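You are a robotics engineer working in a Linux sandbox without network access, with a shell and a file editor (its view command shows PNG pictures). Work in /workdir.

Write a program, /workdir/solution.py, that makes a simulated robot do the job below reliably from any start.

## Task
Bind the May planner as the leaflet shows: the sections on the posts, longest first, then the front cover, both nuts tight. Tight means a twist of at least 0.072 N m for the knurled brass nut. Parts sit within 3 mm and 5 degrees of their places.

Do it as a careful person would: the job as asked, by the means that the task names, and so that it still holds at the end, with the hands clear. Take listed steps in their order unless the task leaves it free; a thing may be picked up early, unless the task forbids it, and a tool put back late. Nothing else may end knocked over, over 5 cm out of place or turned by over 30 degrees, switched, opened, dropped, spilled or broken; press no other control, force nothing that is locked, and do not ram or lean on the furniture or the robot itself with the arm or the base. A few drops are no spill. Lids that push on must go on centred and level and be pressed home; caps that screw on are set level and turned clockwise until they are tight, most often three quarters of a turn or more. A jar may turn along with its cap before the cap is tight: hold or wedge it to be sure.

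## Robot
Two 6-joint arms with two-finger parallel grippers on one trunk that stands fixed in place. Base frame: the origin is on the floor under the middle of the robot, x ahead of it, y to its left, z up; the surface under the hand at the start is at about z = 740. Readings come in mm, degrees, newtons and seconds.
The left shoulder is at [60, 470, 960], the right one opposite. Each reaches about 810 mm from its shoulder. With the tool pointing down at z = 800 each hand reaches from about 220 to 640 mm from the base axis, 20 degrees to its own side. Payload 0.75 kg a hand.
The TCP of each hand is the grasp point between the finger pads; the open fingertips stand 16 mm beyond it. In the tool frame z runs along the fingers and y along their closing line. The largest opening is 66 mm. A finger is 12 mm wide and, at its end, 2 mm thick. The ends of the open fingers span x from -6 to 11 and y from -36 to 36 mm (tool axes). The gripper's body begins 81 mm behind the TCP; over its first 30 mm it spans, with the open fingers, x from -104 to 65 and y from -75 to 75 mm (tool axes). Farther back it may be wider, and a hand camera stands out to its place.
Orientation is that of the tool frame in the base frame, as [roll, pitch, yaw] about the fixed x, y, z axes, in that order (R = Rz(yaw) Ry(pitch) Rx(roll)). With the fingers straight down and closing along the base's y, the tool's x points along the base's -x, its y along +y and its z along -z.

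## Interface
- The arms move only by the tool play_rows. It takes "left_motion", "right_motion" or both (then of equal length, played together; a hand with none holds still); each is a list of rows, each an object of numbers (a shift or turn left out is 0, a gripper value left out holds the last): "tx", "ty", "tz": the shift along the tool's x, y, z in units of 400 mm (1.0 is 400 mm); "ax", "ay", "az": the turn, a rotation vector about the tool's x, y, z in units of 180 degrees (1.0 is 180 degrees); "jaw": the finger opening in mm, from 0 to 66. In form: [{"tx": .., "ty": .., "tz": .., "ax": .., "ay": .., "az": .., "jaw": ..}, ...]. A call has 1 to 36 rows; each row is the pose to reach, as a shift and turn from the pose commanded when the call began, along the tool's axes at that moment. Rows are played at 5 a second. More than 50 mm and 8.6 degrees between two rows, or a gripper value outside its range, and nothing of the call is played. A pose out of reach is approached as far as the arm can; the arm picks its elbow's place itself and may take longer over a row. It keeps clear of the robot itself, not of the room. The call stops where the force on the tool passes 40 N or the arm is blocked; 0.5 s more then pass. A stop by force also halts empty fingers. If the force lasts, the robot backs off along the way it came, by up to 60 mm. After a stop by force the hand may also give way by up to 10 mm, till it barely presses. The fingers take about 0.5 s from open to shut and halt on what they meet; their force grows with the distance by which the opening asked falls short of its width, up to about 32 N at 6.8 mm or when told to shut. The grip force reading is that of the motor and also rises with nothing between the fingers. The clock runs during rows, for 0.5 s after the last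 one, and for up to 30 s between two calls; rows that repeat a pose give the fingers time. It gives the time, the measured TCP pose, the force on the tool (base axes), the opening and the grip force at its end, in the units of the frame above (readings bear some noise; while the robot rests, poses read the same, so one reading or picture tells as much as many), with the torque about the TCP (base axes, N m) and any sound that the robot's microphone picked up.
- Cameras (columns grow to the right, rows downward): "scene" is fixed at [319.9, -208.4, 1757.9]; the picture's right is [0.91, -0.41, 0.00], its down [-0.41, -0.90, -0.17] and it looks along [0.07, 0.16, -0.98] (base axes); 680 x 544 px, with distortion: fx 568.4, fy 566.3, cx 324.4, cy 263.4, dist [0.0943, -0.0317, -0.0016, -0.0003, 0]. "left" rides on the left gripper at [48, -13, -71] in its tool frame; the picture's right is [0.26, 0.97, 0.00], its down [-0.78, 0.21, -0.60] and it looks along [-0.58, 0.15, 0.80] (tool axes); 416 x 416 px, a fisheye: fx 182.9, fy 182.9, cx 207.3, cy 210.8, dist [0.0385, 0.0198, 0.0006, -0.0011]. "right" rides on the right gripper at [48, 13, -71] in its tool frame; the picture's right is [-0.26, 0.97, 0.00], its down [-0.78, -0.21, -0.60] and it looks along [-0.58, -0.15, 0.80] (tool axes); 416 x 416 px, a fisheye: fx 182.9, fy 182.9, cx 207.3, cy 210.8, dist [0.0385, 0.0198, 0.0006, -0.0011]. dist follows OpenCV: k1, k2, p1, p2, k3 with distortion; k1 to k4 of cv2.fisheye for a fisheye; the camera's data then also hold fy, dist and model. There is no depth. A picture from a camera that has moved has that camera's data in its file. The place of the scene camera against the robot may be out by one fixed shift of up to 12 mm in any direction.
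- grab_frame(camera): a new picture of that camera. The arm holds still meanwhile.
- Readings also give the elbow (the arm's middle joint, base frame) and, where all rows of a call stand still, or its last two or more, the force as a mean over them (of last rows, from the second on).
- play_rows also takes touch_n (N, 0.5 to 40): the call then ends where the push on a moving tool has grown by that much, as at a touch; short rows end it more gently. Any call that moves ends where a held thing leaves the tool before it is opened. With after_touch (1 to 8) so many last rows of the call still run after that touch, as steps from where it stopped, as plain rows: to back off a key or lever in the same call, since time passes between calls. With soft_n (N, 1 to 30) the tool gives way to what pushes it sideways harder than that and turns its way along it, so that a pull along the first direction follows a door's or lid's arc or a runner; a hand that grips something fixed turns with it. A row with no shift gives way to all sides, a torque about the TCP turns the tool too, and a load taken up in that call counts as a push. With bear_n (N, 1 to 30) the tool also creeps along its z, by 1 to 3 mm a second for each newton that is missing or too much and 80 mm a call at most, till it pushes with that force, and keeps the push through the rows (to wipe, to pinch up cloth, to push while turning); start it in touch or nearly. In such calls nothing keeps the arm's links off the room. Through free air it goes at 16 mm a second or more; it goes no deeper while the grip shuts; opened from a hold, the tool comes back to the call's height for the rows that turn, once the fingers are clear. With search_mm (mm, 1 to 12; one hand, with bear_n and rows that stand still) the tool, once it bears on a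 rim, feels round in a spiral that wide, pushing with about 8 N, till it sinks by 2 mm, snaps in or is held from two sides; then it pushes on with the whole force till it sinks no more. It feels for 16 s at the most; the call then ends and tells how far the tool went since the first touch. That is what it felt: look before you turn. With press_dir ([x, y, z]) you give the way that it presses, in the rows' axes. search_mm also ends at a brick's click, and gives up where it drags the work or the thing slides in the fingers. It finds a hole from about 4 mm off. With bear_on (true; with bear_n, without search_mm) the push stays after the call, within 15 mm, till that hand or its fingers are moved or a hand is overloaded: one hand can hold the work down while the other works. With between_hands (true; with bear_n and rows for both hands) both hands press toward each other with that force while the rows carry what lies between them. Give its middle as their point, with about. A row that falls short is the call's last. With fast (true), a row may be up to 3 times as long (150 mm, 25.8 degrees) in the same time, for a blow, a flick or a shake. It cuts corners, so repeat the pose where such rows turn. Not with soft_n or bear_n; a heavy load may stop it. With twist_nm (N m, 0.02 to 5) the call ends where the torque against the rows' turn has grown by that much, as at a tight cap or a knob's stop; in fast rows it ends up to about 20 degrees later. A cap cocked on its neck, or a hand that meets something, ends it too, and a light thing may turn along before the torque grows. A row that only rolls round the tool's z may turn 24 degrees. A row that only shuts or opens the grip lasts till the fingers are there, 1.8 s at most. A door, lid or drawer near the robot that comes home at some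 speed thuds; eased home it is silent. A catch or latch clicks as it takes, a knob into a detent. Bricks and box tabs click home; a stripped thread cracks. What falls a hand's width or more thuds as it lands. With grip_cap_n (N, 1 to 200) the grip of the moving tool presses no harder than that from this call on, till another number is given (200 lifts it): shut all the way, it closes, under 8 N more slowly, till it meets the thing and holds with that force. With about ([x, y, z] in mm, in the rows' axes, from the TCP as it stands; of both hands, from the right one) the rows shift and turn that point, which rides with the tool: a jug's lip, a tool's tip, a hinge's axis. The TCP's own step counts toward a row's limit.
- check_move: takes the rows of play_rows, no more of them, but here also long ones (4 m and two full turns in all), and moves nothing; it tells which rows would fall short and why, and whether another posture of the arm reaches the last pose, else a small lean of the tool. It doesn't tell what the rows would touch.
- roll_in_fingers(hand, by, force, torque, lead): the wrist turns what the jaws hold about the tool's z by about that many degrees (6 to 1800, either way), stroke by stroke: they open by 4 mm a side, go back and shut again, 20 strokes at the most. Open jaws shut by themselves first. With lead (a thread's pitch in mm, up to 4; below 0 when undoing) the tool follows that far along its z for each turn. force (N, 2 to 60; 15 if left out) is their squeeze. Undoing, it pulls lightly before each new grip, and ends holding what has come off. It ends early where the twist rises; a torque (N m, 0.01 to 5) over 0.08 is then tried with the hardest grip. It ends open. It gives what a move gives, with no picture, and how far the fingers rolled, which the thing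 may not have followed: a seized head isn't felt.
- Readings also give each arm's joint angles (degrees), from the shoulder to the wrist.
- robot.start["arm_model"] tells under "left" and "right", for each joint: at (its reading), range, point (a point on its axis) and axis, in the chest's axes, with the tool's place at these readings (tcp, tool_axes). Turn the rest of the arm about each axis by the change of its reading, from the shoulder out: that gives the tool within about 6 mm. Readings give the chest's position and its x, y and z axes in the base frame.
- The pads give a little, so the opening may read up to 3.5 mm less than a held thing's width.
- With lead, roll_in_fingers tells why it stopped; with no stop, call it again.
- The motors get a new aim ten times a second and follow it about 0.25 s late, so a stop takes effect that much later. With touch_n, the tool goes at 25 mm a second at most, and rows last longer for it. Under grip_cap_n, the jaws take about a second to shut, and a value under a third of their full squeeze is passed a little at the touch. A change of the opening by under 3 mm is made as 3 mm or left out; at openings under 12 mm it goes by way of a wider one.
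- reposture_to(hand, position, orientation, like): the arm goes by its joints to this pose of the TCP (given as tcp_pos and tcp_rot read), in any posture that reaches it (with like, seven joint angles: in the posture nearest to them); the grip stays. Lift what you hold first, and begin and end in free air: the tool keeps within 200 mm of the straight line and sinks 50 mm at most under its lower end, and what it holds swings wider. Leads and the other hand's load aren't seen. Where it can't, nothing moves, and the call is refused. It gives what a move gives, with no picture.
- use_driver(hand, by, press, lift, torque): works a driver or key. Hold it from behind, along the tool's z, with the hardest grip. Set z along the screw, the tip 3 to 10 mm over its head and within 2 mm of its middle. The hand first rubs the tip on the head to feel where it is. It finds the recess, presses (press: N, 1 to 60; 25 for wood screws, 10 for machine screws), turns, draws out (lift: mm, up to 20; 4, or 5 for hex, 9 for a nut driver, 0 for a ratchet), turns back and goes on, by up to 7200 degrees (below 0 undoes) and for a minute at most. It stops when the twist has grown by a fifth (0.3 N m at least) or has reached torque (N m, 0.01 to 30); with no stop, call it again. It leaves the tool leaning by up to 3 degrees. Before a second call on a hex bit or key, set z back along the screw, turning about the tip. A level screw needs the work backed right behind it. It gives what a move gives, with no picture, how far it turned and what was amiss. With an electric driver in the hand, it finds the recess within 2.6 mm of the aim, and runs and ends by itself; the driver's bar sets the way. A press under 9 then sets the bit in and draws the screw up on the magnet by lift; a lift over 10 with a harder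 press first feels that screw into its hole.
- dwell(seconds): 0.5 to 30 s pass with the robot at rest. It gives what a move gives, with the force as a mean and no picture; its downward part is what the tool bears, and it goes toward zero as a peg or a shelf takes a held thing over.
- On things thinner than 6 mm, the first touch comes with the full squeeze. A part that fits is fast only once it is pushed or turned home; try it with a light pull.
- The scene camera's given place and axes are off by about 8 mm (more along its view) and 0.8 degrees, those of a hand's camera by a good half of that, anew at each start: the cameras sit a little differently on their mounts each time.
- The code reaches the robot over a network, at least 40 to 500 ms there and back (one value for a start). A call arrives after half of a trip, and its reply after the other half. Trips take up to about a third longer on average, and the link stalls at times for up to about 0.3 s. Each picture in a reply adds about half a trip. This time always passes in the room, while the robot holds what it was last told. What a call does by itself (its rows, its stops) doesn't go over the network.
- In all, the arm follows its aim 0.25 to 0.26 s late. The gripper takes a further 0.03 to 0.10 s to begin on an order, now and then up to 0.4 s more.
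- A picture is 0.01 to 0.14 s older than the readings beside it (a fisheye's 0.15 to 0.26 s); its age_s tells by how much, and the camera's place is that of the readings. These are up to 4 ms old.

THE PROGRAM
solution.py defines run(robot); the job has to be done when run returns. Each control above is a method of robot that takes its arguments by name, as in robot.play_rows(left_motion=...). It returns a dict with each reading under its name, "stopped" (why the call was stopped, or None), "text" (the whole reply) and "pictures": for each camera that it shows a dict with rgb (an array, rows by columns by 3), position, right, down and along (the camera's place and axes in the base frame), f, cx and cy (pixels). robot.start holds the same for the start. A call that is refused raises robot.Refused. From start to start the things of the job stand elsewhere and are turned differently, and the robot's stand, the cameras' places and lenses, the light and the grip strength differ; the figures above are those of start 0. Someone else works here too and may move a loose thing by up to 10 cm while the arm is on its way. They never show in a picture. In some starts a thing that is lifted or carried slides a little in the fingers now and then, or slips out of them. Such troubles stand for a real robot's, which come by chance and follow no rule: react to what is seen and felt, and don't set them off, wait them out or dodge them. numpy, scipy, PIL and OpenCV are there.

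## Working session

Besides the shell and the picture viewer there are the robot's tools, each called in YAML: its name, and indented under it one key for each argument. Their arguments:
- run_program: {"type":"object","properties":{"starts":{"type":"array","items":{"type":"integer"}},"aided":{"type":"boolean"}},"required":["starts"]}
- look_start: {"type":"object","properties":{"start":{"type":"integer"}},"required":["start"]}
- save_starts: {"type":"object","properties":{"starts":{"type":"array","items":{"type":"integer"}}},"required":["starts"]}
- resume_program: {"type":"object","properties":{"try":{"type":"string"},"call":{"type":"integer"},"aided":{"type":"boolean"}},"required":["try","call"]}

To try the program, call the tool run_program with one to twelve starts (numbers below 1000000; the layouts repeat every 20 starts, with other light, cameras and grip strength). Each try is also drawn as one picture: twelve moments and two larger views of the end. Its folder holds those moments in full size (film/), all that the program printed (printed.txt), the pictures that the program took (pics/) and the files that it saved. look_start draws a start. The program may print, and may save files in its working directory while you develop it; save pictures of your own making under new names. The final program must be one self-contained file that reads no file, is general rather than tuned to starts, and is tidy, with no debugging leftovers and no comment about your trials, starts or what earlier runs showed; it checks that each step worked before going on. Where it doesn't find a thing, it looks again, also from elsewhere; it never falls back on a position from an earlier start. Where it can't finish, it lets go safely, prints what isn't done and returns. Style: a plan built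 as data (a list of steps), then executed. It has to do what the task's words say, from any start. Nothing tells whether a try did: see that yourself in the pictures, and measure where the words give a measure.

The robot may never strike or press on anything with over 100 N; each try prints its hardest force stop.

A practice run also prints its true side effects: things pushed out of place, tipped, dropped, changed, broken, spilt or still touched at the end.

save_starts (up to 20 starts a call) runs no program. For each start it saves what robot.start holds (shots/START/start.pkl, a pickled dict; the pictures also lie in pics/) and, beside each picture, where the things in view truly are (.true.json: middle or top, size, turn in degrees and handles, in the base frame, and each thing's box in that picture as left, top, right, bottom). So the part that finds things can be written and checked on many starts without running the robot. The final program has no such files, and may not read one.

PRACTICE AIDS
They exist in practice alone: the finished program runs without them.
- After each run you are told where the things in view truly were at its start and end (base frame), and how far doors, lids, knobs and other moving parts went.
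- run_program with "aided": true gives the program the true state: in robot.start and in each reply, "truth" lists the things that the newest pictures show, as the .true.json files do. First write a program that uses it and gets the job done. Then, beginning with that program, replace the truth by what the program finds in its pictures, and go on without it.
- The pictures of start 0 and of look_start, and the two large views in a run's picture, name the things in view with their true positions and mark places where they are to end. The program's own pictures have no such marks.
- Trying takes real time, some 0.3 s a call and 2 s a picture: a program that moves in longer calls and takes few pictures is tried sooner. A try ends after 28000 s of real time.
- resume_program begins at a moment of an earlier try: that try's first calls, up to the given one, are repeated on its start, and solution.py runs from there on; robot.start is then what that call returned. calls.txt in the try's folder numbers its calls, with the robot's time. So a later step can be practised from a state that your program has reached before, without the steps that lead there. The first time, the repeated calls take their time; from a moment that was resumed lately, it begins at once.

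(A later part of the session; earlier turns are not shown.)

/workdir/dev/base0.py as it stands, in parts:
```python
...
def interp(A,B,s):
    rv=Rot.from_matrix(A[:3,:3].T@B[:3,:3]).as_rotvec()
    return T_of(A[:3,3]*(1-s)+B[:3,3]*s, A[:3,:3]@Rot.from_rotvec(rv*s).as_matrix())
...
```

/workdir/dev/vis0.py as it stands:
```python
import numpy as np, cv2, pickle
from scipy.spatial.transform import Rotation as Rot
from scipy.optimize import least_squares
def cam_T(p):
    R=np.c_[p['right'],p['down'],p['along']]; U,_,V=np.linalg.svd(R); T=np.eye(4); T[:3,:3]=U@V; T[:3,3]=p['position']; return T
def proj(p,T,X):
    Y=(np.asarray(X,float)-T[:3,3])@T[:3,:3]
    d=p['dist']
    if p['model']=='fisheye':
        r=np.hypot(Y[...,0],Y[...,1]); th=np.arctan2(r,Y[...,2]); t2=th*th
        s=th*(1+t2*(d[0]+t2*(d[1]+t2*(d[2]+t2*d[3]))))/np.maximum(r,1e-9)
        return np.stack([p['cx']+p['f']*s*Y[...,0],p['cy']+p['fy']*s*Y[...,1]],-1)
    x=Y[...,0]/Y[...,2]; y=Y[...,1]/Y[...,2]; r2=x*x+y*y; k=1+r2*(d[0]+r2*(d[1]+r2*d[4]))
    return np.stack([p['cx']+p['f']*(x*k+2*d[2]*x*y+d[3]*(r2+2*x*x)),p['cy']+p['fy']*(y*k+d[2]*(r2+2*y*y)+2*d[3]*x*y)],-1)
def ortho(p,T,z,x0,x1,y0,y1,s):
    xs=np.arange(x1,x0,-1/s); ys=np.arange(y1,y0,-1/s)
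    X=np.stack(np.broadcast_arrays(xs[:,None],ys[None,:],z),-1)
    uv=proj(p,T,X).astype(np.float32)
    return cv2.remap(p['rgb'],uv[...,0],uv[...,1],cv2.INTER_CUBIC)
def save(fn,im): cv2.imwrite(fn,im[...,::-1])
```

View /tmp/a.png

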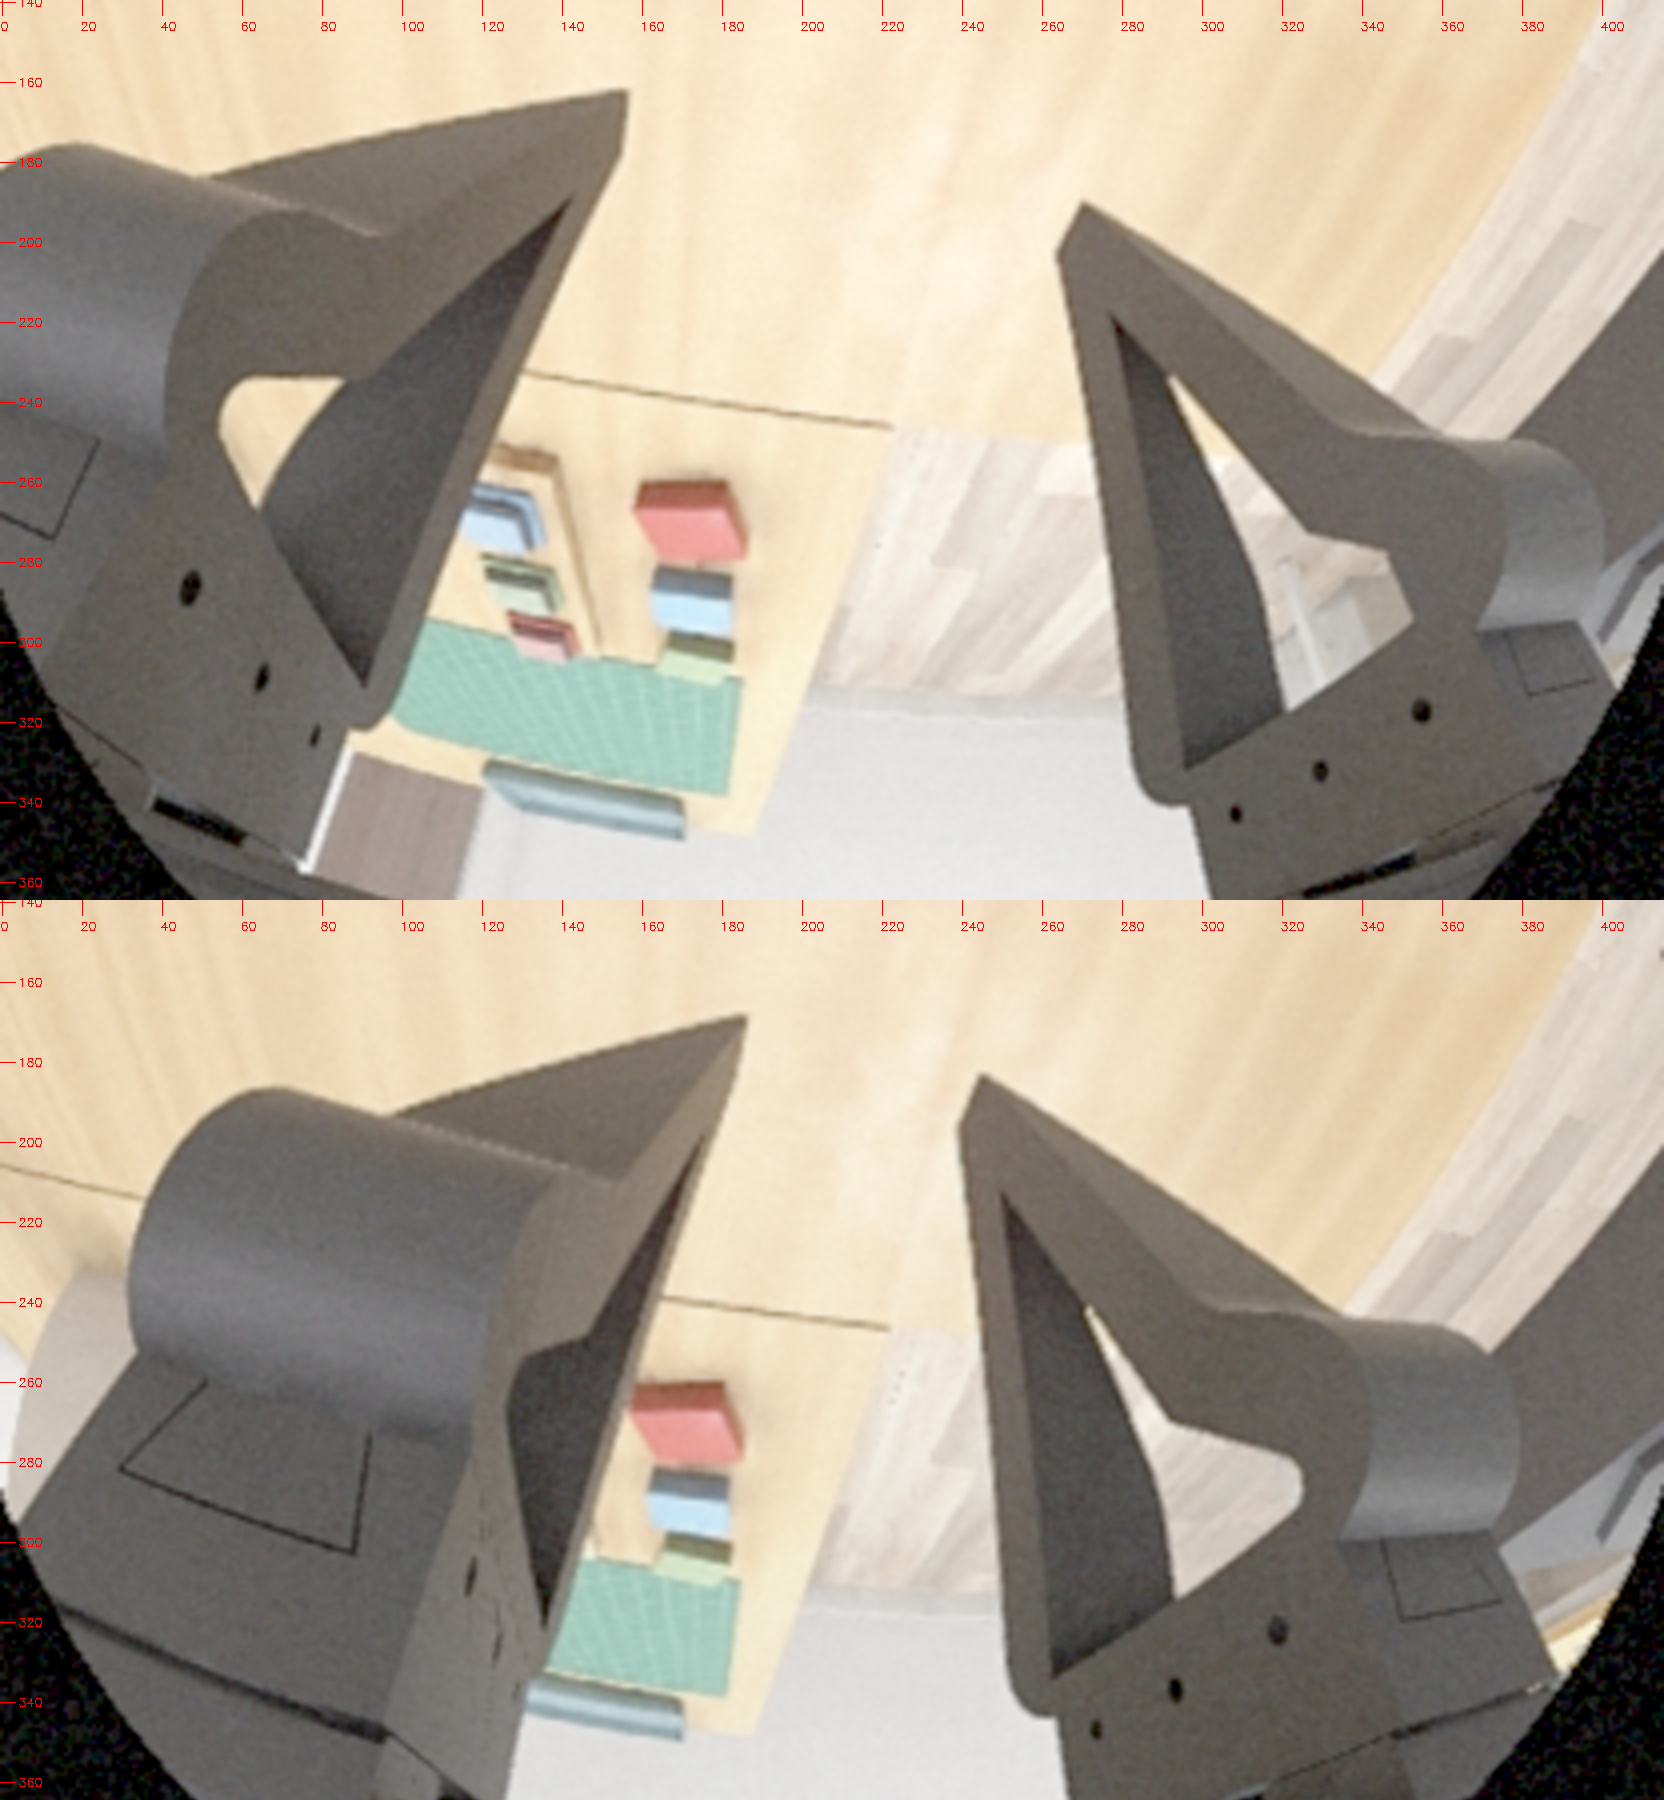

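```bash
cd /workdir; cat > /tmp/t.py <<'EOF'
import sys; sys.path.insert(0,'dev')
from vis0 import *
np.set_printoptions(precision=2,suppress=True,linewidth=200)
L=pickle.load(open('runs/006_start6/log.pkl','rb'))
p=[r['pictures']['left'] for t,c,r in L if 'left' in r['pictures'] and 'jaw' in t][0]
R=np.array([[0.256,0.967,0],[-0.776,0.205,-0.596],[-0.576,0.153,0.803]]).T
U,_,V=np.linalg.svd(R); R=U@V
z=lambda a,b:((a-1.5)/4,(b%900-1.5)/4+140)
obs={'tipn':[(66,-1,z(627,90)),(66,1,z(1084,202)),(33,-1,z(747,1015)),(33,1,z(982,1074))],
'tipf':[(66,-1,z(624,152)),(66,1,z(1058,254)),(33,1,z(958,1128))],
'farend':[(66,-1,z(395,700)),(66,1,z(1135,770)),(33,1,z(1008,1675))],
'kink':[(66,-1,z(378,238)),(66,1,z(1338,428)),(33,-1,z(620,1180)),(33,1,z(1212,1308))],
'hole1':[(66,-1,z(191,588)),(66,1,z(1422,711)),(33,-1,z(471,1577)),(33,1,z(1278,1630))],
'hole3':[(66,-1,z(315,736)),(66,1,z(1236,814)),(33,1,z(1096,1729))],
'bulge_in_low':[(66,-1,z(165,480)),(66,1,z(1477,632)),(33,-1,z(470,1445)),(33,1,z(1338,1540))],
'bulge_out_low':[(66,1,z(1578,622)),(33,-1,z(138,1355)),(33,1,z(1490,1532))],
'bulge_in_top':[(66,-1,z(285,211)),(66,1,z(1435,440)),(33,-1,z(570,1170)),(33,1,z(1300,1315))],
'bulge_out_top':[(66,-1,z(70,144)),(66,1,z(1530,441)),(33,-1,z(270,1088)),(33,1,z(1430,1323))],
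'basecorner':[(66,-1,z(352,730)),(66,1,z(1190,805)),(33,1,z(1056,1716))],
}
names=list(obs)
def res(x):
    T=np.eye(4);T[:3,:3]=R;T[:3,3]=x[:3]; r=[]
    for i,n in enumerate(names):
        X=x[3+3*i:6+3*i]
        for w,s,uv in obs[n]: r+=list(proj(p,T,[X[0],s*(w/2+X[1]),X[2]])-uv)
    r+=[100*(x[5]-16),100*(x[3]+x[6])]
    return r
o=least_squares(res,np.r_[48,-13,-71,np.tile([5,0,-10],len(names))])
print(o.x[:3]); [print(n,o.x[3+3*i:6+3*i]) for i,n in enumerate(names)]; print(o.fun)
EOF
python3 /tmp/t.py
```

```text
[ 44.37 -15.87 -73.75]
tipn [ 4.09  0.16 16.  ]
tipf [-4.09 -0.95 13.74]
farend [-28.84   6.24 -52.05]
kink [ 14.88   5.54 -37.68]
hole1 [  7.45   7.77 -60.87]
hole3 [-15.56   7.13 -61.08]
bulge_in_low [ 14.63   7.85 -58.07]
bulge_out_low [ 15.16  25.59 -58.47]
bulge_in_top [ 20.74   7.04 -44.43]
bulge_out_top [ 20.07  27.16 -41.86]
basecorner [-21.1    6.52 -58.37]
[-0.14  0.    0.05 -0.13  0.01  0.23 -0.06 -0.15 -0.18  0.19  0.22 -0.23 -0.29 -0.03  0.19 -0.96  0.14  0.53 -0.17  0.59  0.53 -0.79  1.55 -0.02 -0.88  1.67 -1.26 -1.16 -0.67  0.17 -0.4  -0.48  0.25
  0.16 -0.13 -0.15 -0.21  0.29  0.1  -0.42 -0.27 -0.   -0.24 -3.67 -0.92 -0.48 -0.16  3.43 -0.36  0.12  0.1  -0.71 -0.28  0.67 -0.26 -0.51  1.54 -0.34  0.37  0.14 -0.68  0.23  0.64  0.41  2.5  -0.16
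 -0.64  0.97 -0.62 -0.7   2.23  1.21 -0.25  0.04  0.3  -0.19 -0.54  0.05  0.   -0.  ]
```

```bash
cd /workdir; cat > /tmp/fing.py <<'EOF'
import sys; sys.path.insert(0,'dev')
from vis0 import *
import glob, json
np.set_printoptions(precision=2,suppress=True,linewidth=200)
def nominal(c):
    s=1 if c=='left' else -1
    R=np.array([[0.256*s,0.967,0],[-0.776,0.205*s,-0.596],[-0.576,0.153*s,0.803]]).T
    U,_,V=np.linalg.svd(R); T=np.eye(4); T[:3,:3]=U@V; T[:3,3]=[48,-12.7*s,-70.6]; return T
cams={}
for s in (0,6,8,9,10):
  for c in ('left','right'):
    fs=sorted(glob.glob(f'runs/005_start{s}/pics/*{c}.png'))[2:7]
    cams[s,c]=[]
    for f,w in zip(fs,(66,55,44,33,20)):
        p=json.load(open(f[:-3]+'json')); p['rgb']=cv2.imread(f)[...,::-1]; cams[s,c].append((p,w))
for s in range(20):
  for c in ('left','right'):
    if (s,c) not in cams: cams[s,c]=[(pickle.load(open(f'shots/{s}/start.pkl','rb'))['pictures'][c],66)]
# model: tip edge a-b, far edge c-d, back edge e-f
M=np.array([[5,0,16],[-5,0,16],[-5,0,16],[-28.8,6.2,-52],[5,0.7,16],[13,17,-30.]])
def lines(M):
    return [(M[0],M[1],np.linspace(.25,.75,4),[0,0,1]),(M[2],M[3],np.linspace(.05,.9,24),[-1,0,0]),(M[4],M[5],np.linspace(.06,.75,18),[1,1,0])]
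def pts(M,w,c):
    P=[];D=[];O=[];I=[]
    for sg in (-1,1):
        for k,(a,b,ts,o) in enumerate(lines(M)):
            near=(sg==-1)==(c=='left')
            if near and w<40 and k<2: continue
            f=np.array([1,sg,1]); X=(a+ts[:,None]*(b-a)+[0,w/2,0])*f
            P.append(X); D.append(np.tile((b-a)*f/np.linalg.norm(b-a),(len(ts),1))); O.append(np.tile(np.array(o)*f,(len(ts),1))); I+=[k]*len(ts)
    return np.vstack(P),np.vstack(D),np.vstack(O),np.array(I)
def Tof(c,x):
    T=nominal(c); T[:3,3]+=x[:3]; T[:3,:3]=Rot.from_rotvec(np.radians(x[3:])).as_matrix()@T[:3,:3]; return T
def measure(p,T,P,D,O,r):
    uv=proj(p,T,P); t=proj(p,T,P+D*.1)-uv; t/=np.linalg.norm(t,axis=1)[:,None]; n=np.c_[-t[:,1],t[:,0]]
    n*=np.sign(((proj(p,T,P+O*.1)-uv)*n).sum(1))[:,None]
    if 'V' not in p: p['V']=cv2.GaussianBlur(p['rgb'].max(2).astype(np.float32),(0,0),0.6)
    o=np.arange(-r-1,r+1.01,.25); G=(uv[:,None]+o[None,:,None]*n[:,None]).astype(np.float32)
    pr=cv2.remap(p['V'],G[...,0],G[...,1],cv2.INTER_CUBIC); g=pr[:,8:]-pr[:,:-8]; oo=o[4:-4]
    dark=pr[:,:-8]<130
    i=np.clip((g*dark).argmax(1),1,g.shape[1]-2); a=np.arange(len(i)); y0,y1,y2=g[a,i-1],g[a,i],g[a,i+1]
    d=oo[i]+.25*np.clip(.5*(y0-y2)/np.minimum(y0-2*y1+y2,-1e-6),-1,1)
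    return uv+d[:,None]*n,n,y1>25
X={k:np.zeros(6) for k in cams}
def fitcam(k,rs):
    for r in rs:
        obs=[(p,pts(M,w,k[1])[0])+measure(p,Tof(k[1],X[k]),*pts(M,w,k[1])[:3],r) for p,w in cams[k]]
        f=lambda x:np.r_[np.concatenate([((proj(p,Tof(k[1],x),P)-m)*n).sum(1)[ok] for p,P,m,n,ok in obs]),x[:3]/5,x[3:]/.5]
        o=least_squares(f,X[k],loss='cauchy',f_scale=max(.4,r/6)); X[k]=o.x
    return np.median(abs(o.fun)),len(o.fun)
for k in cams: fitcam(k,(16,12,8,5))
for it in range(4):
    keys=list(cams)
    obs={k:[(p,w)+measure(p,Tof(k[1],X[k]),*pts(M,w,k[1])[:3],(6,4,2,2)[it]) for p,w in cams[k]] for k in keys}
    def mk(m): return np.array([[m[0],m[1],m[2]],[m[3],m[1],m[2]],[m[4],m[5],m[2]],[m[6],m[7],-52],[m[8],m[9],m[2]],[m[10],m[11],-30]])
    def f(x):
        Mm=mk(x[:12]); r=[]
        for i,k in enumerate(keys):
            xx=x[13+6*i:19+6*i]; T=Tof(k[1],xx)
            r+=[(((proj(p,T,pts(Mm,w,k[1])[0])-m)*n).sum(1)+x[12])[ok] for p,w,m,n,ok in obs[k]]+[xx[:3]/2.5*.3,xx[3:]/.3*.3]
        r.append([(x[0]-5)*.01,(x[3]+5)*.01,x[1]*1,x[12]*.3])
        return np.concatenate(r)
    x0=np.r_[M[0],M[1,0],M[2,:2],M[3,:2],M[4,:2],M[5,:2],0,np.concatenate([X[k] for k in keys])]
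    from scipy.sparse import lil_matrix
    S=lil_matrix((len(f(x0)),len(x0))); S[:,:13]=1; j=0
    for i,k in enumerate(keys):
        n=sum(o[4].sum() for o in obs[k])+6; S[j:j+n,13+6*i:19+6*i]=1; j+=n
    o=least_squares(f,x0,loss='cauchy',f_scale=.4,jac_sparsity=S,max_nfev=25,x_scale='jac')
    M=mk(o.x[:12]); X={k:o.x[13+6*i:19+6*i] for i,k in enumerate(keys)}
    print(M.tolist().__repr__()[:0],M.ravel(),o.x[12],np.median(abs(o.fun)))
    for k in cams: fitcam(k,(4,2))
A=np.array(list(X.values())); print(A.mean(0),A.std(0),abs(A).max(0))
for k in list(cams)[:10]: print(k,X[k],fitcam(k,(2,)))
pickle.dump((M,X),open('/tmp/fing.pkl','wb'))
EOF
time python3 /tmp/fing.py
```

```text
 [-19.51   1.32  15.67 -38.82   1.32  15.67  -4.74   0.14  15.67 -29.08   6.01 -52.     4.78   0.67  15.67  13.22  18.28 -30.  ] -0.014111761840799809 0.15489900316065242
 [-19.51   3.28  15.67 -38.82   3.28  15.67  -4.74   0.14  15.67 -29.08   6.01 -52.     4.78   0.67  15.67  13.22  18.28 -30.  ] -1.8737007049242033e-07 0.11951819951740111
 [-34.34   4.52  15.56 -30.42   4.52  15.56  -4.67   0.15  15.56 -29.17   6.02 -52.     4.73   0.91  15.56  13.19  18.61 -30.  ] -0.02241248484054735 0.10715123844011404
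 [-26.99   4.72  15.56 -28.32   4.72  15.56  -4.67   0.15  15.56 -29.17   6.03 -52.     4.72   0.93  15.56  13.19  18.63 -30.  ] -0.0031301111043546092 0.10329129297485323
[-4.72 -0.68 -2.36 -0.06  0.85 -0.18] [4.71 2.84 9.07 0.62 4.   0.72] [16.15  7.86 34.09  3.39 24.02  4.4 ]
(0, 'left') [-9.17  1.63  2.05 -0.1   1.76  0.21] (np.float64(0.12388197721092979), 380)
(0, 'right') [-6.86 -3.22 -4.63  0.06  1.72 -0.1 ] (np.float64(0.11622073070508362), 382)
(6, 'left') [-4.93 -3.1  -8.39  0.23  1.86 -0.01] (np.float64(0.10862760728888109), 386)
(6, 'right') [-5.66 -1.43 -3.55 -0.24  1.77  0.23] (np.float64(0.12678920967669763), 382)
(8, 'left') [-2.44 -4.74 -2.3   0.01  1.83 -0.13] (np.float64(0.12290372075748121), 388)
(8, 'right') [-5.2   2.62 -6.14 -0.6   2.03  0.34] (np.float64(0.1166939954075865), 386)
(9, 'left') [ 16.15  -7.86  34.09   3.39 -24.02  -4.4 ] (np.float64(0.32750984877161404), 182)
(9, 'right') [-6.64  1.39 -6.03  0.02  1.82 -0.01] (np.float64(0.09839765770125819), 386)
(10, 'left') [ -0.13  -1.63 -12.99   0.12   2.36   0.2 ] (np.float64(0.1349563118899047), 387)
(10, 'right') [-9.47 -1.23  1.54 -0.1   1.41  0.31] (np.float64(0.11493967087345966), 382)
real	0m23.288s
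user	0m23.334s
sys	0m0.104s
```

```bash
cd /workdir; python3 - <<'EOF'
s=open('/tmp/fing.py').read()
i=s.index('for k in cams: fitcam(k,(16,12,8,5))')
s=s[:i]+'''
M=np.array([[4.7,0.1,16],[-4.7,0.1,16],[-4.7,0.1,16],[-29.17,6.03,-52],[4.7,0.9,16],[13.2,18.6,-30.]])
def multi(k):
    best=None
    for x0 in ([0,0,0],[-4,0,0],[4,0,0],[0,4,0],[0,-4,0],[-4,0,-4]):
        X[k]=np.r_[x0,0,0,0.]; fitcam(k,(10,6,3)); q=fitcam(k,(2,))
        sc=q[1]/(0.2+q[0])
        if best is None or sc>best[0]: best=(sc,X[k].copy(),q)
    X[k]=best[1]; return best[2]
Q={k:multi(k) for k in cams}
keys=[k for k in cams if Q[k][0]<0.3 and Q[k][1]>70*len(cams[k])]; print(len(keys))
for it in range(6):
    A=np.array([X[k] for k in keys]); 
    # gauge: turn and shift the model so the mean mount error is zero
    ang=np.median(A[:,4]); Rg=Rot.from_rotvec([0,-np.radians(ang),0]).as_matrix()
    cm=np.array([48,0,-70.6])+A[:,:3].mean(0)*[1,0,1]
    M=(M-cm)@Rg.T+np.array([48,0,-70.6])
    for k in keys:
        T=Tof(k[1],X[k]); X[k][:3]=Rg@(T[:3,3]-cm)+np.array([48,0,-70.6])-nominal(k[1])[:3,3]; X[k][4]-=ang
    ks=[k for k in keys if len(cams[k])>1]
    obs={k:[(p,w)+measure(p,Tof(k[1],X[k]),*pts(M,w,k[1])[:3],2) for p,w in cams[k]] for k in ks}
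    M0=M.copy()
    def mk(m):
        Mm=M0.copy(); Mm[1]+=m[:3]; Mm[2]=Mm[1]; Mm[3,:2]+=m[3:5]; Mm[4]+=m[5:8]; Mm[5,:2]+=m[8:10]; Mm[0]=[Mm[4,0],Mm[1,1],Mm[4,2]]; return Mm
    def f(x):
        Mm=mk(x[:10]); r=[]
        for i,k in enumerate(ks):
            xx=x[10+6*i:16+6*i]; T=Tof(k[1],xx)
            r+=[(((proj(p,T,pts(Mm,w,k[1])[0])-m)*n).sum(1))[ok] for p,w,m,n,ok in obs[k]]+[(xx[:3]-X[k][:3])*.1,(xx[3:]-X[k][3:]*[0,1,0])*.5]
        r.append([(Mm[4,2]-Mm[1,2])*3]); r.append(x[:10]*.05)
        return np.concatenate(r)
    o=least_squares(f,np.r_[np.zeros(10),np.concatenate([X[k] for k in ks])],loss='cauchy',f_scale=.4,max_nfev=12)
    M=mk(o.x[:10])
    for k in keys: fitcam(k,(3,2))
    A=np.array([X[k] for k in keys])
    print(M.ravel(),np.median(abs(o.fun)),A.mean(0))
print(A.std(0),abs(A).max(0))
for k in list(cams)[:10]: print(k,X[k],fitcam(k,(2,)))
pickle.dump((M,X),open('/tmp/fing.pkl','wb'))
'''
open('/tmp/fing2.py','w').write(s)
EOF
time python3 /tmp/fing2.py
```

```text
40
[  8.44  -0.06  16.61  -1.2   -0.06  16.59  -1.2   -0.06  16.59 -26.     6.75 -50.25   8.44   2.01  16.61  17.1   20.85 -27.16] 0.08096035206611657 [-0.23 -0.66  0.2  -0.13  0.23 -0.06]
[  8.22  -0.04  16.22  -1.44  -0.04  16.23  -1.44  -0.04  16.23 -25.93   6.78 -50.79   8.22   2.11  16.22  17.    21.15 -27.5 ] 0.07997266965085974 [-0.02 -0.66 -0.01 -0.13 -0.04 -0.06]
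[  8.22  -0.05  16.23  -1.43  -0.05  16.24  -1.43  -0.05  16.24 -25.93   6.79 -50.79   8.22   2.08  16.23  16.99  21.19 -27.49] 0.08042790899027741 [ 0.   -0.66 -0.   -0.13 -0.05 -0.06]
[  8.21  -0.04  16.23  -1.45  -0.04  16.24  -1.45  -0.04  16.24 -25.91   6.78 -50.79   8.21   2.08  16.23  16.99  21.17 -27.49] 0.08063700148974705 [ 0.   -0.66 -0.01 -0.13 -0.06 -0.06]
[  8.22  -0.05  16.24  -1.44  -0.05  16.24  -1.44  -0.05  16.24 -25.91   6.78 -50.77   8.22   2.09  16.24  16.99  21.17 -27.48] 0.07861450194756708 [ 0.   -0.66  0.   -0.13 -0.05 -0.06]
[  8.21  -0.04  16.25  -1.45  -0.04  16.26  -1.45  -0.04  16.26 -25.91   6.78 -50.76   8.21   2.09  16.25  16.99  21.16 -27.48] 0.07944954570343564 [ 0.   -0.66  0.01 -0.13 -0.06 -0.06]
[3.67 2.87 5.22 0.32 0.29 0.25] [ 6.86  6.7  14.21  1.04  1.08  0.81]
(0, 'left') [-3.63  1.56  6.27 -0.27  0.05  0.29] (np.float64(0.08227555445705897), 407)
(0, 'right') [-1.07 -3.16 -0.42  0.2  -0.   -0.19] (np.float64(0.08712226602683679), 410)
(6, 'left') [ 1.02 -3.3  -3.92 -0.03  0.08  0.09] (np.float64(0.0865117781757376), 409)
(6, 'right') [ 0.15 -1.31  0.9  -0.06 -0.02  0.16] (np.float64(0.0826443341193708), 410)
(8, 'left') [ 3.51 -5.08  2.59 -0.37 -0.1  -0.06] (np.float64(0.07827672336921732), 409)
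(8, 'right') [ 0.66  2.97 -1.59 -0.27  0.25  0.3 ] (np.float64(0.07846216053945851), 410)
(9, 'left') [-5.29 -6.63 -2.8   0.1   0.06 -0.07] (np.float64(0.08226254830483098), 408)
(9, 'right') [-0.83  1.66 -1.67  0.29  0.09 -0.06] (np.float64(0.07354684334677794), 410)
(10, 'left') [ 6.15 -1.83 -8.26 -0.13  0.47  0.29] (np.float64(0.0929739737614144), 407)
(10, 'right') [-3.95 -1.07  5.75  0.1  -0.28  0.26] (np.float64(0.07893169625851557), 410)
real	0m28.539s
user	0m31.873s
sys	0m0.116s
```

```bash
mkdir -p /workdir/src; cd /workdir; cat > src/10_geom.py <<'EOF'


# ---------------------------------------------------------------- geometry

X, Y, Z = np.eye(3)


def unit(v):
    return v / np.maximum(np.linalg.norm(v, axis=-1, keepdims=True), 1e-12)


def pose(shift=(0, 0, 0), turn=(0, 0, 0)):
    """A 4 x 4 pose from a shift and a rotation vector in degrees."""
    T = np.eye(4)
    T[:3, :3] = Rotation.from_rotvec(np.asarray(turn, float), degrees=True).as_matrix()
    T[:3, 3] = shift
    return T


def frame(origin, x, y, z):
    """The pose nearest to the given origin and axes."""
    u, _, vt = np.linalg.svd(np.column_stack([x, y, z]))
    T = pose(origin)
    T[:3, :3] = u @ vt
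    return T


def inv(T):
    I = np.eye(4)
    I[:3, :3] = T[:3, :3].T
    I[:3, 3] = -T[:3, :3].T @ T[:3, 3]
    return I


def apply(T, points):
    return np.asarray(points, float) @ T[:3, :3].T + T[:3, 3]


def turn_of(T):
    return Rotation.from_matrix(T[:3, :3]).as_rotvec(degrees=True)


def six(T):
    """Shift and rotation vector of a pose as one vector."""
    return np.r_[T[:3, 3], turn_of(T)]


def between(A, B, share):
    T = A @ pose(turn=share * turn_of(inv(A) @ B))
    T[:3, 3] = A[:3, 3] + share * (B[:3, 3] - A[:3, 3])
    return T


def heading(T):
    return np.degrees(np.arctan2(T[1, 0] - T[0, 1], T[0, 0] + T[1, 1]))


def tilt(T):
    return np.degrees(np.arccos(np.clip(abs(T[2, 2]), 0, 1)))


def wrap(angle, period=360.0):
    return (angle + period / 2) % period - period / 2
EOF
cat > src/20_view.py <<'EOF'


# ---------------------------------------------------------------- pictures

class Edges:
    """Sample points on a body's outline.

    Each has its place, the way along the edge, the way toward the brighter side and the
    height of the wall that drops from it (0 where only the outline can be seen).
    """

    def __init__(self, point=(), along=(), bright=(), wall=()):
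        self.point, self.along, self.bright = (np.reshape(a, (-1, 3)) for a in (point, along, bright))
        self.wall = np.asarray(wall, float)

    @staticmethod
    def line(a, b, bright, wall=0.0, step=3.0):
        a, b = np.asarray(a, float), np.asarray(b, float)
        n = max(2, int(np.linalg.norm(b - a) / step))
        point = a + ((np.arange(n) + 0.5) / n)[:, None] * (b - a)
        return Edges(point, np.tile(unit(b - a), (n, 1)), np.tile(bright, (n, 1)), np.full(n, wall))

    @staticmethod
    def rectangle(x0, x1, y0, y1, z=0.0, wall=0.0, step=3.0, sign=1):
        m = 1.5
        return (Edges.line((x0, y0 + m, z), (x0, y1 - m, z), sign * X, wall, step)
                + Edges.line((x1, y0 + m, z), (x1, y1 - m, z), -sign * X, wall, step)
                + Edges.line((x0 + m, y0, z), (x1 - m, y0, z), sign * Y, wall, step)
                + Edges.line((x0 + m, y1, z), (x1 - m, y1, z), -sign * Y, wall, step))

    def __add__(self, other):
        return Edges(*(np.concatenate([getattr(self, k), getattr(other, k)])
                       for k in ("point", "along", "bright", "wall")))

    def __getitem__(self, pick):
        return Edges(self.point[pick], self.along[pick], self.bright[pick], self.wall[pick])

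    def __len__(self):
        return len(self.wall)

    def moved(self, T):
        R = T[:3, :3].T
        return Edges(apply(T, self.point), self.along @ R, self.bright @ R, self.wall)


class Box:
    """A solid that hides what lies behind it."""

    def __init__(self, low, high, T=None):
        self.low, self.high = np.asarray(low, float), np.asarray(high, float)
        self.T = np.eye(4) if T is None else T

    def moved(self, T):
        return Box(self.low, self.high, T @ self.T)

    def hides(self, eye, points, margin):
        I = inv(self.T)
        eye = apply(I, eye)
        ray = apply(I, points) - eye
        ray[abs(ray) < 1e-9] = 1e-9
        grow = np.array([margin, margin, 0])
        a, b = (self.low - grow - eye) / ray, (self.high + grow - eye) / ray
        enter, leave = np.minimum(a, b).max(-1), np.maximum(a, b).min(-1)
        return (enter < leave) & (leave > 0) & ((1 - enter) * np.linalg.norm(ray, axis=-1) > 0.5)


class Fit:
    """A body's pose in the camera's frame, with the evidence for it."""

    def __init__(self, T, cov, used, seen, rms):
        self.T, self.cov, self.used, self.seen, self.rms = T, cov, used, seen, rms
        self.share = used / max(seen, 1)
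        self.sigma = np.sqrt(np.diag(cov))


class View:
    """One picture of a hand's fisheye camera."""

    def __init__(self, picture):
        self.rgb = np.asarray(picture["rgb"], np.float32)
        self.focal = np.array([picture["f"], picture["fy"]], float)
        self.centre = np.array([picture["cx"], picture["cy"]], float)
        self.dist = np.asarray(picture["dist"], float)
        self.read = frame(picture["position"], picture["right"], picture["down"], picture["along"])
        self.value = cv2.GaussianBlur(self.rgb, (0, 0), 0.6).max(2)
        height, width = self.value.shape
        v, u = np.mgrid[:height, :width]
        self.lens = ((np.hypot(u - self.centre[0], v - self.centre[1]) < LENS_CIRCLE * width)
                     & (np.minimum(u, width - 1 - u) > 2) & (np.minimum(v, height - 1 - v) > 2))
        self.free = self.lens.copy()

    def bend(self, theta):
        k, t2 = self.dist, theta * theta
        return theta * (1 + t2 * (k[0] + t2 * (k[1] + t2 * (k[2] + t2 * k[3]))))

    def pixels(self, points):
        r = np.hypot(points[..., 0], points[..., 1])
        scale = self.bend(np.minimum(np.arctan2(r, points[..., 2]), 2.0)) / np.maximum(r, 1e-9)
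        return self.centre + self.focal * points[..., :2] * scale[..., None]

    def rays(self, uv):
        m = (np.asarray(uv, float) - self.centre) / self.focal
        r = np.maximum(np.linalg.norm(m, axis=-1), 1e-9)
        table = np.linspace(0, 2, 800)
        theta = np.interp(r, self.bend(table), table)
        return np.concatenate([m * (np.sin(theta) / r)[..., None], np.cos(theta)[..., None]], -1)

    @staticmethod
    def sample(image, uv):
        grid = np.asarray(uv, np.float32).reshape(-1, 2)
        count = len(grid)
        grid = np.concatenate([grid, np.zeros((256 - count % 256, 2), np.float32)]).reshape(-1, 256, 2)
        if image.dtype == bool:
            out = cv2.remap(image.astype(np.uint8), grid, None, cv2.INTER_NEAREST) > 0
        else:
            out = cv2.remap(image, grid, None, cv2.INTER_CUBIC)
        return out.reshape((-1,) + image.shape[2:])[:count].reshape(np.shape(uv)[:-1] + image.shape[2:])

    def visible(self, points, solids=(), margin=1.5):
        """Which points (camera frame) are in the picture and hidden by no finger or solid."""
        seen = self.sample(self.free, self.pixels(points))
        for solid in solids:
            seen &= ~solid.hides(np.zeros(3), points, margin)
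        return seen

    def find_edges(self, edges, reach):
        """For each sample (camera frame), the nearest strong edge across it in the picture."""
        uv = self.pixels(edges.point)
        tangent = unit(self.pixels(edges.point + 0.1 * edges.along) - uv)
        normal = tangent[:, ::-1] * [-1, 1]
        normal *= np.sign(((self.pixels(edges.point + 0.1 * edges.bright) - uv) * normal).sum(1))[:, None]
        offset = np.arange(-reach - 1.5, reach + 1.6, 0.25)
        grid = uv[:, None] + offset[None, :, None] * normal[:, None]
        profile = sum(self.sample(self.value, grid + s * tangent[:, None]) for s in (-1, 0, 1)) / 3
        rise = profile[:, 8:] - profile[:, :-8]
        level = (profile[:, 8:] + profile[:, :-8]) / 2
        offset = offset[4:-4]
        peak = (rise[:, 1:-1] >= rise[:, :-2]) & (rise[:, 1:-1] > rise[:, 2:])
        peak &= rise[:, 1:-1] > 9 + 0.07 * level[:, 1:-1]
        if reach > 4:
            peak &= self.sample(self.free, grid[:, 5:-5])
        score = peak * np.sqrt(abs(rise[:, 1:-1])) * np.exp(-0.5 * (offset[1:-1] / reach) ** 2)
        k, i = np.arange(len(uv)), score.argmax(1) + 1
        before, top, after = rise[k, i - 1], rise[k, i], rise[k, i + 1]
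        shift = offset[i] + 0.125 * (before - after) / np.minimum(before - 2 * top + after, -1e-6)
        return uv + np.clip(shift, -reach, reach)[:, None] * normal, normal, score.max(1) > 0

    def fit(self, T, edges, sigma, reaches=(8, 5, 3, 2), solids=(), pivot=(0, 0, 0)):
        """Lay a body's edges on the picture.

        T is the guess of its pose in the camera's frame and sigma how far that may be out
        (mm, degrees; along the body's axes, about the pivot).
        """
        T = T @ pose(pivot)
        edges = edges.moved(pose(-np.asarray(pivot, float)))
        prior = 1 / np.asarray(sigma, float) ** 2
        x, cov, used, seen, rms = np.zeros(6), np.diag(1 / prior), 0, 0, np.inf
        for reach in reaches:
            now = T @ pose(x[:3], x[3:])
            shown = edges[self.visible(apply(now, edges.point), solids)]
            if len(shown) < 6:
                used = 0
                break
            eye = inv(now)[:3, 3]
            wall = shown.wall * (((eye - shown.point) * shown.bright).sum(1) < 0)
            shown.point = shown.point - 0.5 * wall[:, None] * Z
            found, normal, hit = self.find_edges(shown.moved(now), reach)

            def miss(v, points=shown.point):
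                return ((self.pixels(apply(T @ pose(v[:3], v[3:]), points)) - found) * normal).sum(1)

            spread = np.hypot(EDGE_NOISE, 1.5 * (miss(x, shown.point + 0.5 * wall[:, None] * Z) - miss(x)))
            for _ in range(4):
                r = miss(x)
                J = np.column_stack([(miss(x + 0.01 * e) - r) / 0.01 for e in np.eye(6)])
                width = np.hypot(spread, 0.12 * reach if reach > 2 else 0)
                w = hit / width ** 2 / (1 + (r / (1.5 * width)) ** 2) ** (1 if reach > 3 else 2)
                H = J.T @ (J * w[:, None]) + np.diag(prior)
                x = x - np.linalg.solve(H, J.T @ (w * r) + prior * x)
            r, sharp = miss(x), spread < 1.0
            good = hit & sharp & (abs(r) < 2.5 * spread)
            cov, used, seen = np.linalg.inv(H), int(good.sum()), int(sharp.sum())
            rms = float(np.sqrt(np.mean(r[good] ** 2))) if used else np.inf
        return Fit(T @ pose(x[:3], x[3:]) @ pose(-np.asarray(pivot, float)), cov, used, seen, rms)

    def fit_wide(self, T, edges, sigma, solids=(), pivot=(0, 0, 0), tries=60):
        """Like fit, for a rough guess: first the best of many poses around it is picked."""
        random = np.random.default_rng(0)
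        pivot = np.asarray(pivot, float)
        thin = edges[::max(1, len(edges) // 250)]
        ranked = []
        for v in np.vstack([np.zeros(6), random.normal(size=(tries, 6)) * 0.8 * np.asarray(sigma)]):
            guess = T @ pose(pivot) @ pose(v[:3], v[3:]) @ pose(-pivot)
            shown = thin.moved(guess)
            shown = shown[self.visible(shown.point, solids)]
            if len(shown) > 6:
                ranked.append((self.find_edges(shown, 5)[2].sum() - 0.3 * len(shown), guess))
        ranked.sort(key=lambda entry: -entry[0])
        fits = [self.fit(guess, edges, sigma, (14, 9, 6, 4, 3, 2, 2), solids, pivot)
                for guess in [T] + [guess for _, guess in ranked[:4]]]
        return max(fits, key=lambda f: f.used * f.share)

    def mask_hand(self, tool, jaw):
        """Mark what the fingers and the gripper's body hide; tool is its pose in the camera's frame."""
        hidden = np.zeros(self.value.shape, np.uint8)
        solids = [np.array(part) * (1, side, 1) + (0, side * jaw / 2, 0)
                  for side in (-1, 1) for part in FINGER_SOLIDS] + [np.array(PALM_SOLID)]
        share = np.linspace(0, 1, 12)[:, None]
        for corners in solids:
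            for face in ConvexHull(corners).simplices:
                a, b, c = corners[face]
                rim = np.vstack([a + share * (b - a), b + share * (c - b), c + share * (a - c)])
                cv2.fillPoly(hidden, [np.round(self.pixels(apply(tool, rim))).astype(np.int32)], 1)
        self.free = self.lens & (cv2.dilate(hidden, np.ones((3, 3)), iterations=3) == 0)
EOF
cat > src/00_head.py <<'EOF'
import cv2
import numpy as np
from scipy.optimize import least_squares
from scipy.spatial import ConvexHull
from scipy.spatial.transform import Rotation

LENS_CIRCLE = 0.505
EDGE_NOISE = 0.35
FINGER_SOLIDS = (
    [(8.2, 0, 16.3), (-1.5, 0, 16.3), (8.2, 2.1, 16.3), (-1.5, 2.1, 16.3), (18, 5.5, -35), (18, 24, -35),
     (-27, 6.5, -53), (-27, 26, -53), (18, 7, -75), (18, 27, -75), (-20, 7, -75), (-20, 27, -75)],
    [(18, 6, -33), (18, 27, -33), (24, 6, -38), (24, 27, -38), (26, 6, -46), (26, 27, -46),
     (24, 6, -53), (24, 27, -53), (18, 6, -58), (18, 27, -58)])
PALM_SOLID = [(x, y, z) for x in (-104, 15) for y in (-75, 75) for z in (-75, -100)]
EOF
cat > dev/lib.py <<'EOF'
import glob,pickle
exec(''.join(open(f).read() for f in sorted(glob.glob('/workdir/src/*.py'))))
np.set_printoptions(precision=2,suppress=True,linewidth=200)
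def save(fn,im): cv2.imwrite(fn,np.clip(im,0,255).astype(np.uint8)[...,::-1])
def draw(v,sets,k=2,mask=True):
    im=cv2.resize(v.rgb,None,fx=k,fy=k,interpolation=cv2.INTER_CUBIC).clip(0,255).astype(np.uint8).copy()
    if mask:
        cs,_=cv2.findContours(cv2.resize(v.free.astype(np.uint8),None,fx=k,fy=k,interpolation=cv2.INTER_NEAREST),cv2.RETR_LIST,cv2.CHAIN_APPROX_NONE); cv2.drawContours(im,cs,-1,(255,255,0),1)
    for P,col in sets:
        for u in v.pixels(P): cv2.circle(im,tuple(np.round(((u+.5)*k-.5)*4).astype(int).tolist()),3,col,-1,shift=2)
    return im
def grid(ims,cols):
    h=max(i.shape[0] for i in ims); w=max(i.shape[1] for i in ims); M=np.zeros((h*((len(ims)+cols-1)//cols),w*cols,3),np.uint8)
    for i,im in enumerate(ims): M[(i//cols)*h:(i//cols)*h+im.shape[0],(i%cols)*w:(i%cols)*w+im.shape[1]]=np.clip(im,0,255)
    return M
EOF
cat > /tmp/t.py <<'EOF'
exec(open('dev/lib.py').read())
import time
M,XM=pickle.load(open('/tmp/fing.pkl','rb'))
def nominal(c):
    s=1 if c=='left' else -1
    return frame([48,-12.7*s,-70.6],[0.256*s,0.967,0],[-0.776,0.205*s,-0.596],[-0.576,0.153*s,0.803])
E=Edges.rectangle(-165,165,-370,370,0,0,6,-1); solids=[]
for x,y,l,t in [(-42.5,255,196,4),(-127.5,-255,184,4),(42.5,-255,172,4),(127.5,255,160,4),(-127.5,255,148,4),(127.5,-255,136,4),(-42.5,-255,124,4),(42.5,255,112,3)]:
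    E=E+Edges.rectangle(x-27.5,x+27.5,y-l/2,y+l/2,9+t,t); solids.append(Box((x-27.5,y-l/2,9),(x+27.5,y+l/2,9+t)))
B=pose((440,-25,749)); out={}; ims=[]
for s in (0,6,8):
    L=pickle.load(open(f'runs/006_start{s}/log.pkl','rb'))
    for h in ('left','right'):
        x=XM[s,h]; mount=nominal(h); mount[:3,3]+=x[:3]; mount[:3,:3]=pose(turn=x[3:])[:3,:3]@mount[:3,:3]
        out[s,h]=[]
        for tag,cmd,r in L:
            if h not in r['pictures'] or 'jaw' in tag: continue
            t0=time.time()
            v=View(r['pictures'][h]); v.mask_hand(inv(mount),66)
            tool_read=v.read@inv(nominal(h))
            T=inv(tool_read@mount)@B
            piv=apply(inv(B),tool_read[:3,3]+[0,0,150])
            f=v.fit_wide(T,E,[6,6,6,3,3,3],pivot=piv)
            f=v.fit(f.T,E,[6,6,6,3,3,3],(3,2,2),[b.moved(f.T) for b in solids],pivot=piv)
            tool=B@inv(f.T)@inv(mount)
            out[s,h].append((tag,r,f.T,mount,tool_read,tool,cmd[h]))
            D=tool@inv(tool_read)
            if s==6: print(h,tag[5:9],f.used,f.seen,round(f.rms,2),tool[:3,3]-tool_read[:3,3],turn_of(D),f.sigma,round(time.time()-t0,1))
            if s==6 and len(out[s,h]) in (4,23): ims.append(draw(v,[(apply(f.T,E.point),(255,0,0))]))
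pickle.dump(out,open('/tmp/poses.pkl','wb'))
save('/tmp/a.png',grid(ims,2))
EOF
python3 /tmp/t.py
```

```text
left surv 576 599 0.25 [ 1.07 -4.95  0.21] [ 3.36 -4.19 -5.13] [0.29 0.52 0.09 0.08 0.04 0.02] 0.2
left far 433 436 0.16 [-1.81 -3.01 -2.25] [ 3.43 -4.08 -5.51] [0.17 0.35 0.07 0.07 0.03 0.02] 0.2
left pick 227 234 0.2 [-2.99 -5.29 -1.56] [ 2.25 -4.03 -6.73] [0.15 0.32 0.07 0.07 0.04 0.03] 0.2
left pick 302 305 0.23 [-2.97 -4.57 -2.06] [ 2.85 -3.98 -6.42] [0.12 0.27 0.05 0.06 0.03 0.02] 0.2
left pick 252 252 0.16 [-2.82 -4.34 -2.22] [ 3.49 -3.98 -5.89] [0.1  0.22 0.05 0.05 0.02 0.04] 0.2
left pick 278 279 0.31 [-2.43 -4.71 -2.69] [ 4.06 -3.89 -5.14] [0.11 0.3  0.06 0.07 0.03 0.03] 0.2
left pick 374 378 0.2 [-1.73 -4.07 -2.47] [ 3.51 -4.02 -5.81] [0.14 0.28 0.06 0.06 0.03 0.02] 0.2
left pick 378 378 0.17 [ 0.33 -5.73  0.08] [ 3.19 -3.82 -5.9 ] [0.15 0.3  0.06 0.06 0.03 0.02] 0.2
left stac 458 488 0.14 [-3.39 -7.37 -2.17] [ 1.95 -5.33 -3.96] [0.31 0.4  0.08 0.03 0.05 0.03] 0.2
left stac 386 415 0.16 [-3.57 -7.22 -2.15] [ 1.88 -5.3  -4.31] [0.29 0.41 0.08 0.03 0.05 0.03] 0.2
left stac 370 402 0.18 [-3.52 -7.31 -2.04] [ 1.91 -5.3  -4.35] [0.29 0.42 0.08 0.03 0.04 0.03] 0.2
left stac 369 403 0.18 [-3.6  -7.04 -2.21] [ 1.9  -5.33 -4.3 ] [0.3  0.42 0.08 0.03 0.05 0.03] 0.2
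left stac 370 403 0.17 [-3.53 -6.95 -2.24] [ 1.89 -5.3  -4.28] [0.29 0.42 0.08 0.03 0.05 0.03] 0.2
left stac 359 396 0.19 [-3.55 -7.59 -2.24] [ 1.92 -5.35 -4.39] [0.29 0.42 0.08 0.03 0.05 0.03] 0.2
left stac 339 382 0.14 [-3.55 -6.95 -2.18] [ 1.89 -5.32 -4.45] [0.29 0.43 0.08 0.03 0.05 0.03] 0.2
left stac 329 372 0.14 [-3.6  -6.98 -2.36] [ 1.85 -5.26 -4.51] [0.29 0.42 0.08 0.03 0.04 0.04] 0.2
left stac 330 375 0.15 [-3.67 -6.52 -2.5 ] [ 1.82 -5.27 -4.51] [0.29 0.43 0.08 0.03 0.04 0.04] 0.2
left stac 350 388 0.18 [-3.57 -7.23 -2.31] [ 1.87 -5.32 -4.42] [0.29 0.42 0.08 0.03 0.04 0.03] 0.2
left stac 357 392 0.17 [-3.65 -7.35 -2.23] [ 1.9  -5.28 -4.39] [0.29 0.42 0.08 0.03 0.05 0.03] 0.2
left stac 318 382 0.18 [-3.68 -6.63 -2.42] [ 1.83 -5.3  -4.42] [0.34 0.46 0.08 0.03 0.05 0.04] 0.2
left stac 339 382 0.15 [-3.53 -6.8  -2.18] [ 1.85 -5.27 -4.44] [0.29 0.43 0.08 0.03 0.04 0.03] 0.2
left stac 340 360 0.17 [-3.79 -7.18 -1.99] [ 1.64 -5.11 -5.33] [0.24 0.4  0.09 0.04 0.04 0.03] 0.2
left stac 425 446 0.15 [-5.73 -7.19 -4.38] [ 2.49 -5.59 -3.98] [0.24 0.3  0.09 0.02 0.04 0.02] 0.2
right surv 581 589 0.22 [ 1.72  1.29 -0.03] [-1.24 -2.32  1.64] [0.27 0.5  0.1  0.08 0.04 0.02] 0.3
right far 419 423 0.18 [ 0.2   0.73 -1.6 ] [-1.54 -2.05  1.78] [0.16 0.34 0.07 0.07 0.03 0.02] 0.2
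right pick 241 255 0.23 [-0.53  1.76 -1.19] [-0.8  -2.15  2.31] [0.18 0.31 0.07 0.07 0.05 0.02] 0.2
right pick 233 234 0.24 [-0.46  1.61 -1.08] [-1.19 -2.05  2.15] [0.13 0.27 0.06 0.06 0.03 0.04] 0.2
right pick 301 301 0.22 [-0.66  1.34 -1.67] [-1.49 -2.09  1.92] [0.09 0.27 0.05 0.06 0.02 0.02] 0.2
right pick 296 298 0.25 [-0.95  1.25 -1.7 ] [-1.73 -2.06  1.63] [0.1  0.25 0.07 0.06 0.03 0.02] 0.2
right pick 405 410 0.2 [ 0.08  0.87 -1.35] [-1.56 -2.08  1.85] [0.14 0.31 0.06 0.06 0.03 0.02] 0.2
right pick 407 410 0.22 [ 0.6   2.65 -0.11] [-1.31 -2.23  1.97] [0.15 0.31 0.05 0.06 0.03 0.02] 0.2
right stac 440 472 0.2 [-2.29  3.08 -0.15] [-0.14 -2.72  1.04] [0.26 0.38 0.08 0.03 0.04 0.02] 0.3
right stac 404 464 0.21 [-2.34  2.39  0.11] [-0.07 -2.73  1.2 ] [0.29 0.4  0.08 0.02 0.04 0.02] 0.2
right stac 394 454 0.26 [-2.55  1.67 -0.23] [-0.05 -2.77  1.22] [0.33 0.43 0.08 0.02 0.05 0.03] 0.2
right stac 401 457 0.18 [-2.25  2.62  0.06] [-0.1  -2.72  1.17] [0.29 0.39 0.07 0.02 0.04 0.02] 0.2
right stac 389 443 0.2 [-2.21  2.49 -0.  ] [-0.07 -2.72  1.2 ] [0.32 0.41 0.07 0.02 0.05 0.03] 0.3
right stac 364 421 0.2 [-2.19  1.64 -0.19] [-0.04 -2.67  1.24] [0.33 0.49 0.08 0.02 0.05 0.03] 0.2
right stac 353 407 0.21 [-2.21  1.42 -0.24] [-0.03 -2.68  1.28] [0.32 0.49 0.08 0.02 0.05 0.03] 0.2
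right stac 350 404 0.25 [-1.98  1.28 -0.3 ] [-0.01 -2.71  1.3 ] [0.33 0.5  0.07 0.02 0.05 0.03] 0.2
right stac 355 414 0.18 [-2.02  1.58 -0.29] [-0.07 -2.69  1.27] [0.32 0.49 0.08 0.02 0.05 0.03] 0.2
right stac 373 430 0.25 [-2.33  0.98 -0.33] [-0.02 -2.72  1.25] [0.35 0.51 0.08 0.02 0.05 0.03] 0.2
right stac 376 434 0.22 [-2.52  1.6  -0.16] [-0.04 -2.73  1.25] [0.33 0.49 0.08 0.02 0.05 0.03] 0.2
right stac 367 423 0.23 [-1.93  1.04 -0.34] [-0.03 -2.65  1.26] [0.32 0.49 0.07 0.02 0.05 0.03] 0.2
right stac 364 422 0.2 [-2.06  1.27 -0.27] [-0.05 -2.65  1.23] [0.32 0.5  0.08 0.02 0.05 0.03] 0.2
right stac 353 390 0.22 [-2.39  1.71 -0.08] [ 0.07 -2.74  1.65] [0.33 0.46 0.11 0.03 0.05 0.03] 0.2
right stac 465 506 0.27 [-2.58  2.63 -1.54] [-0.5  -2.6   0.93] [0.17 0.28 0.07 0.02 0.03 0.01] 0.3
```

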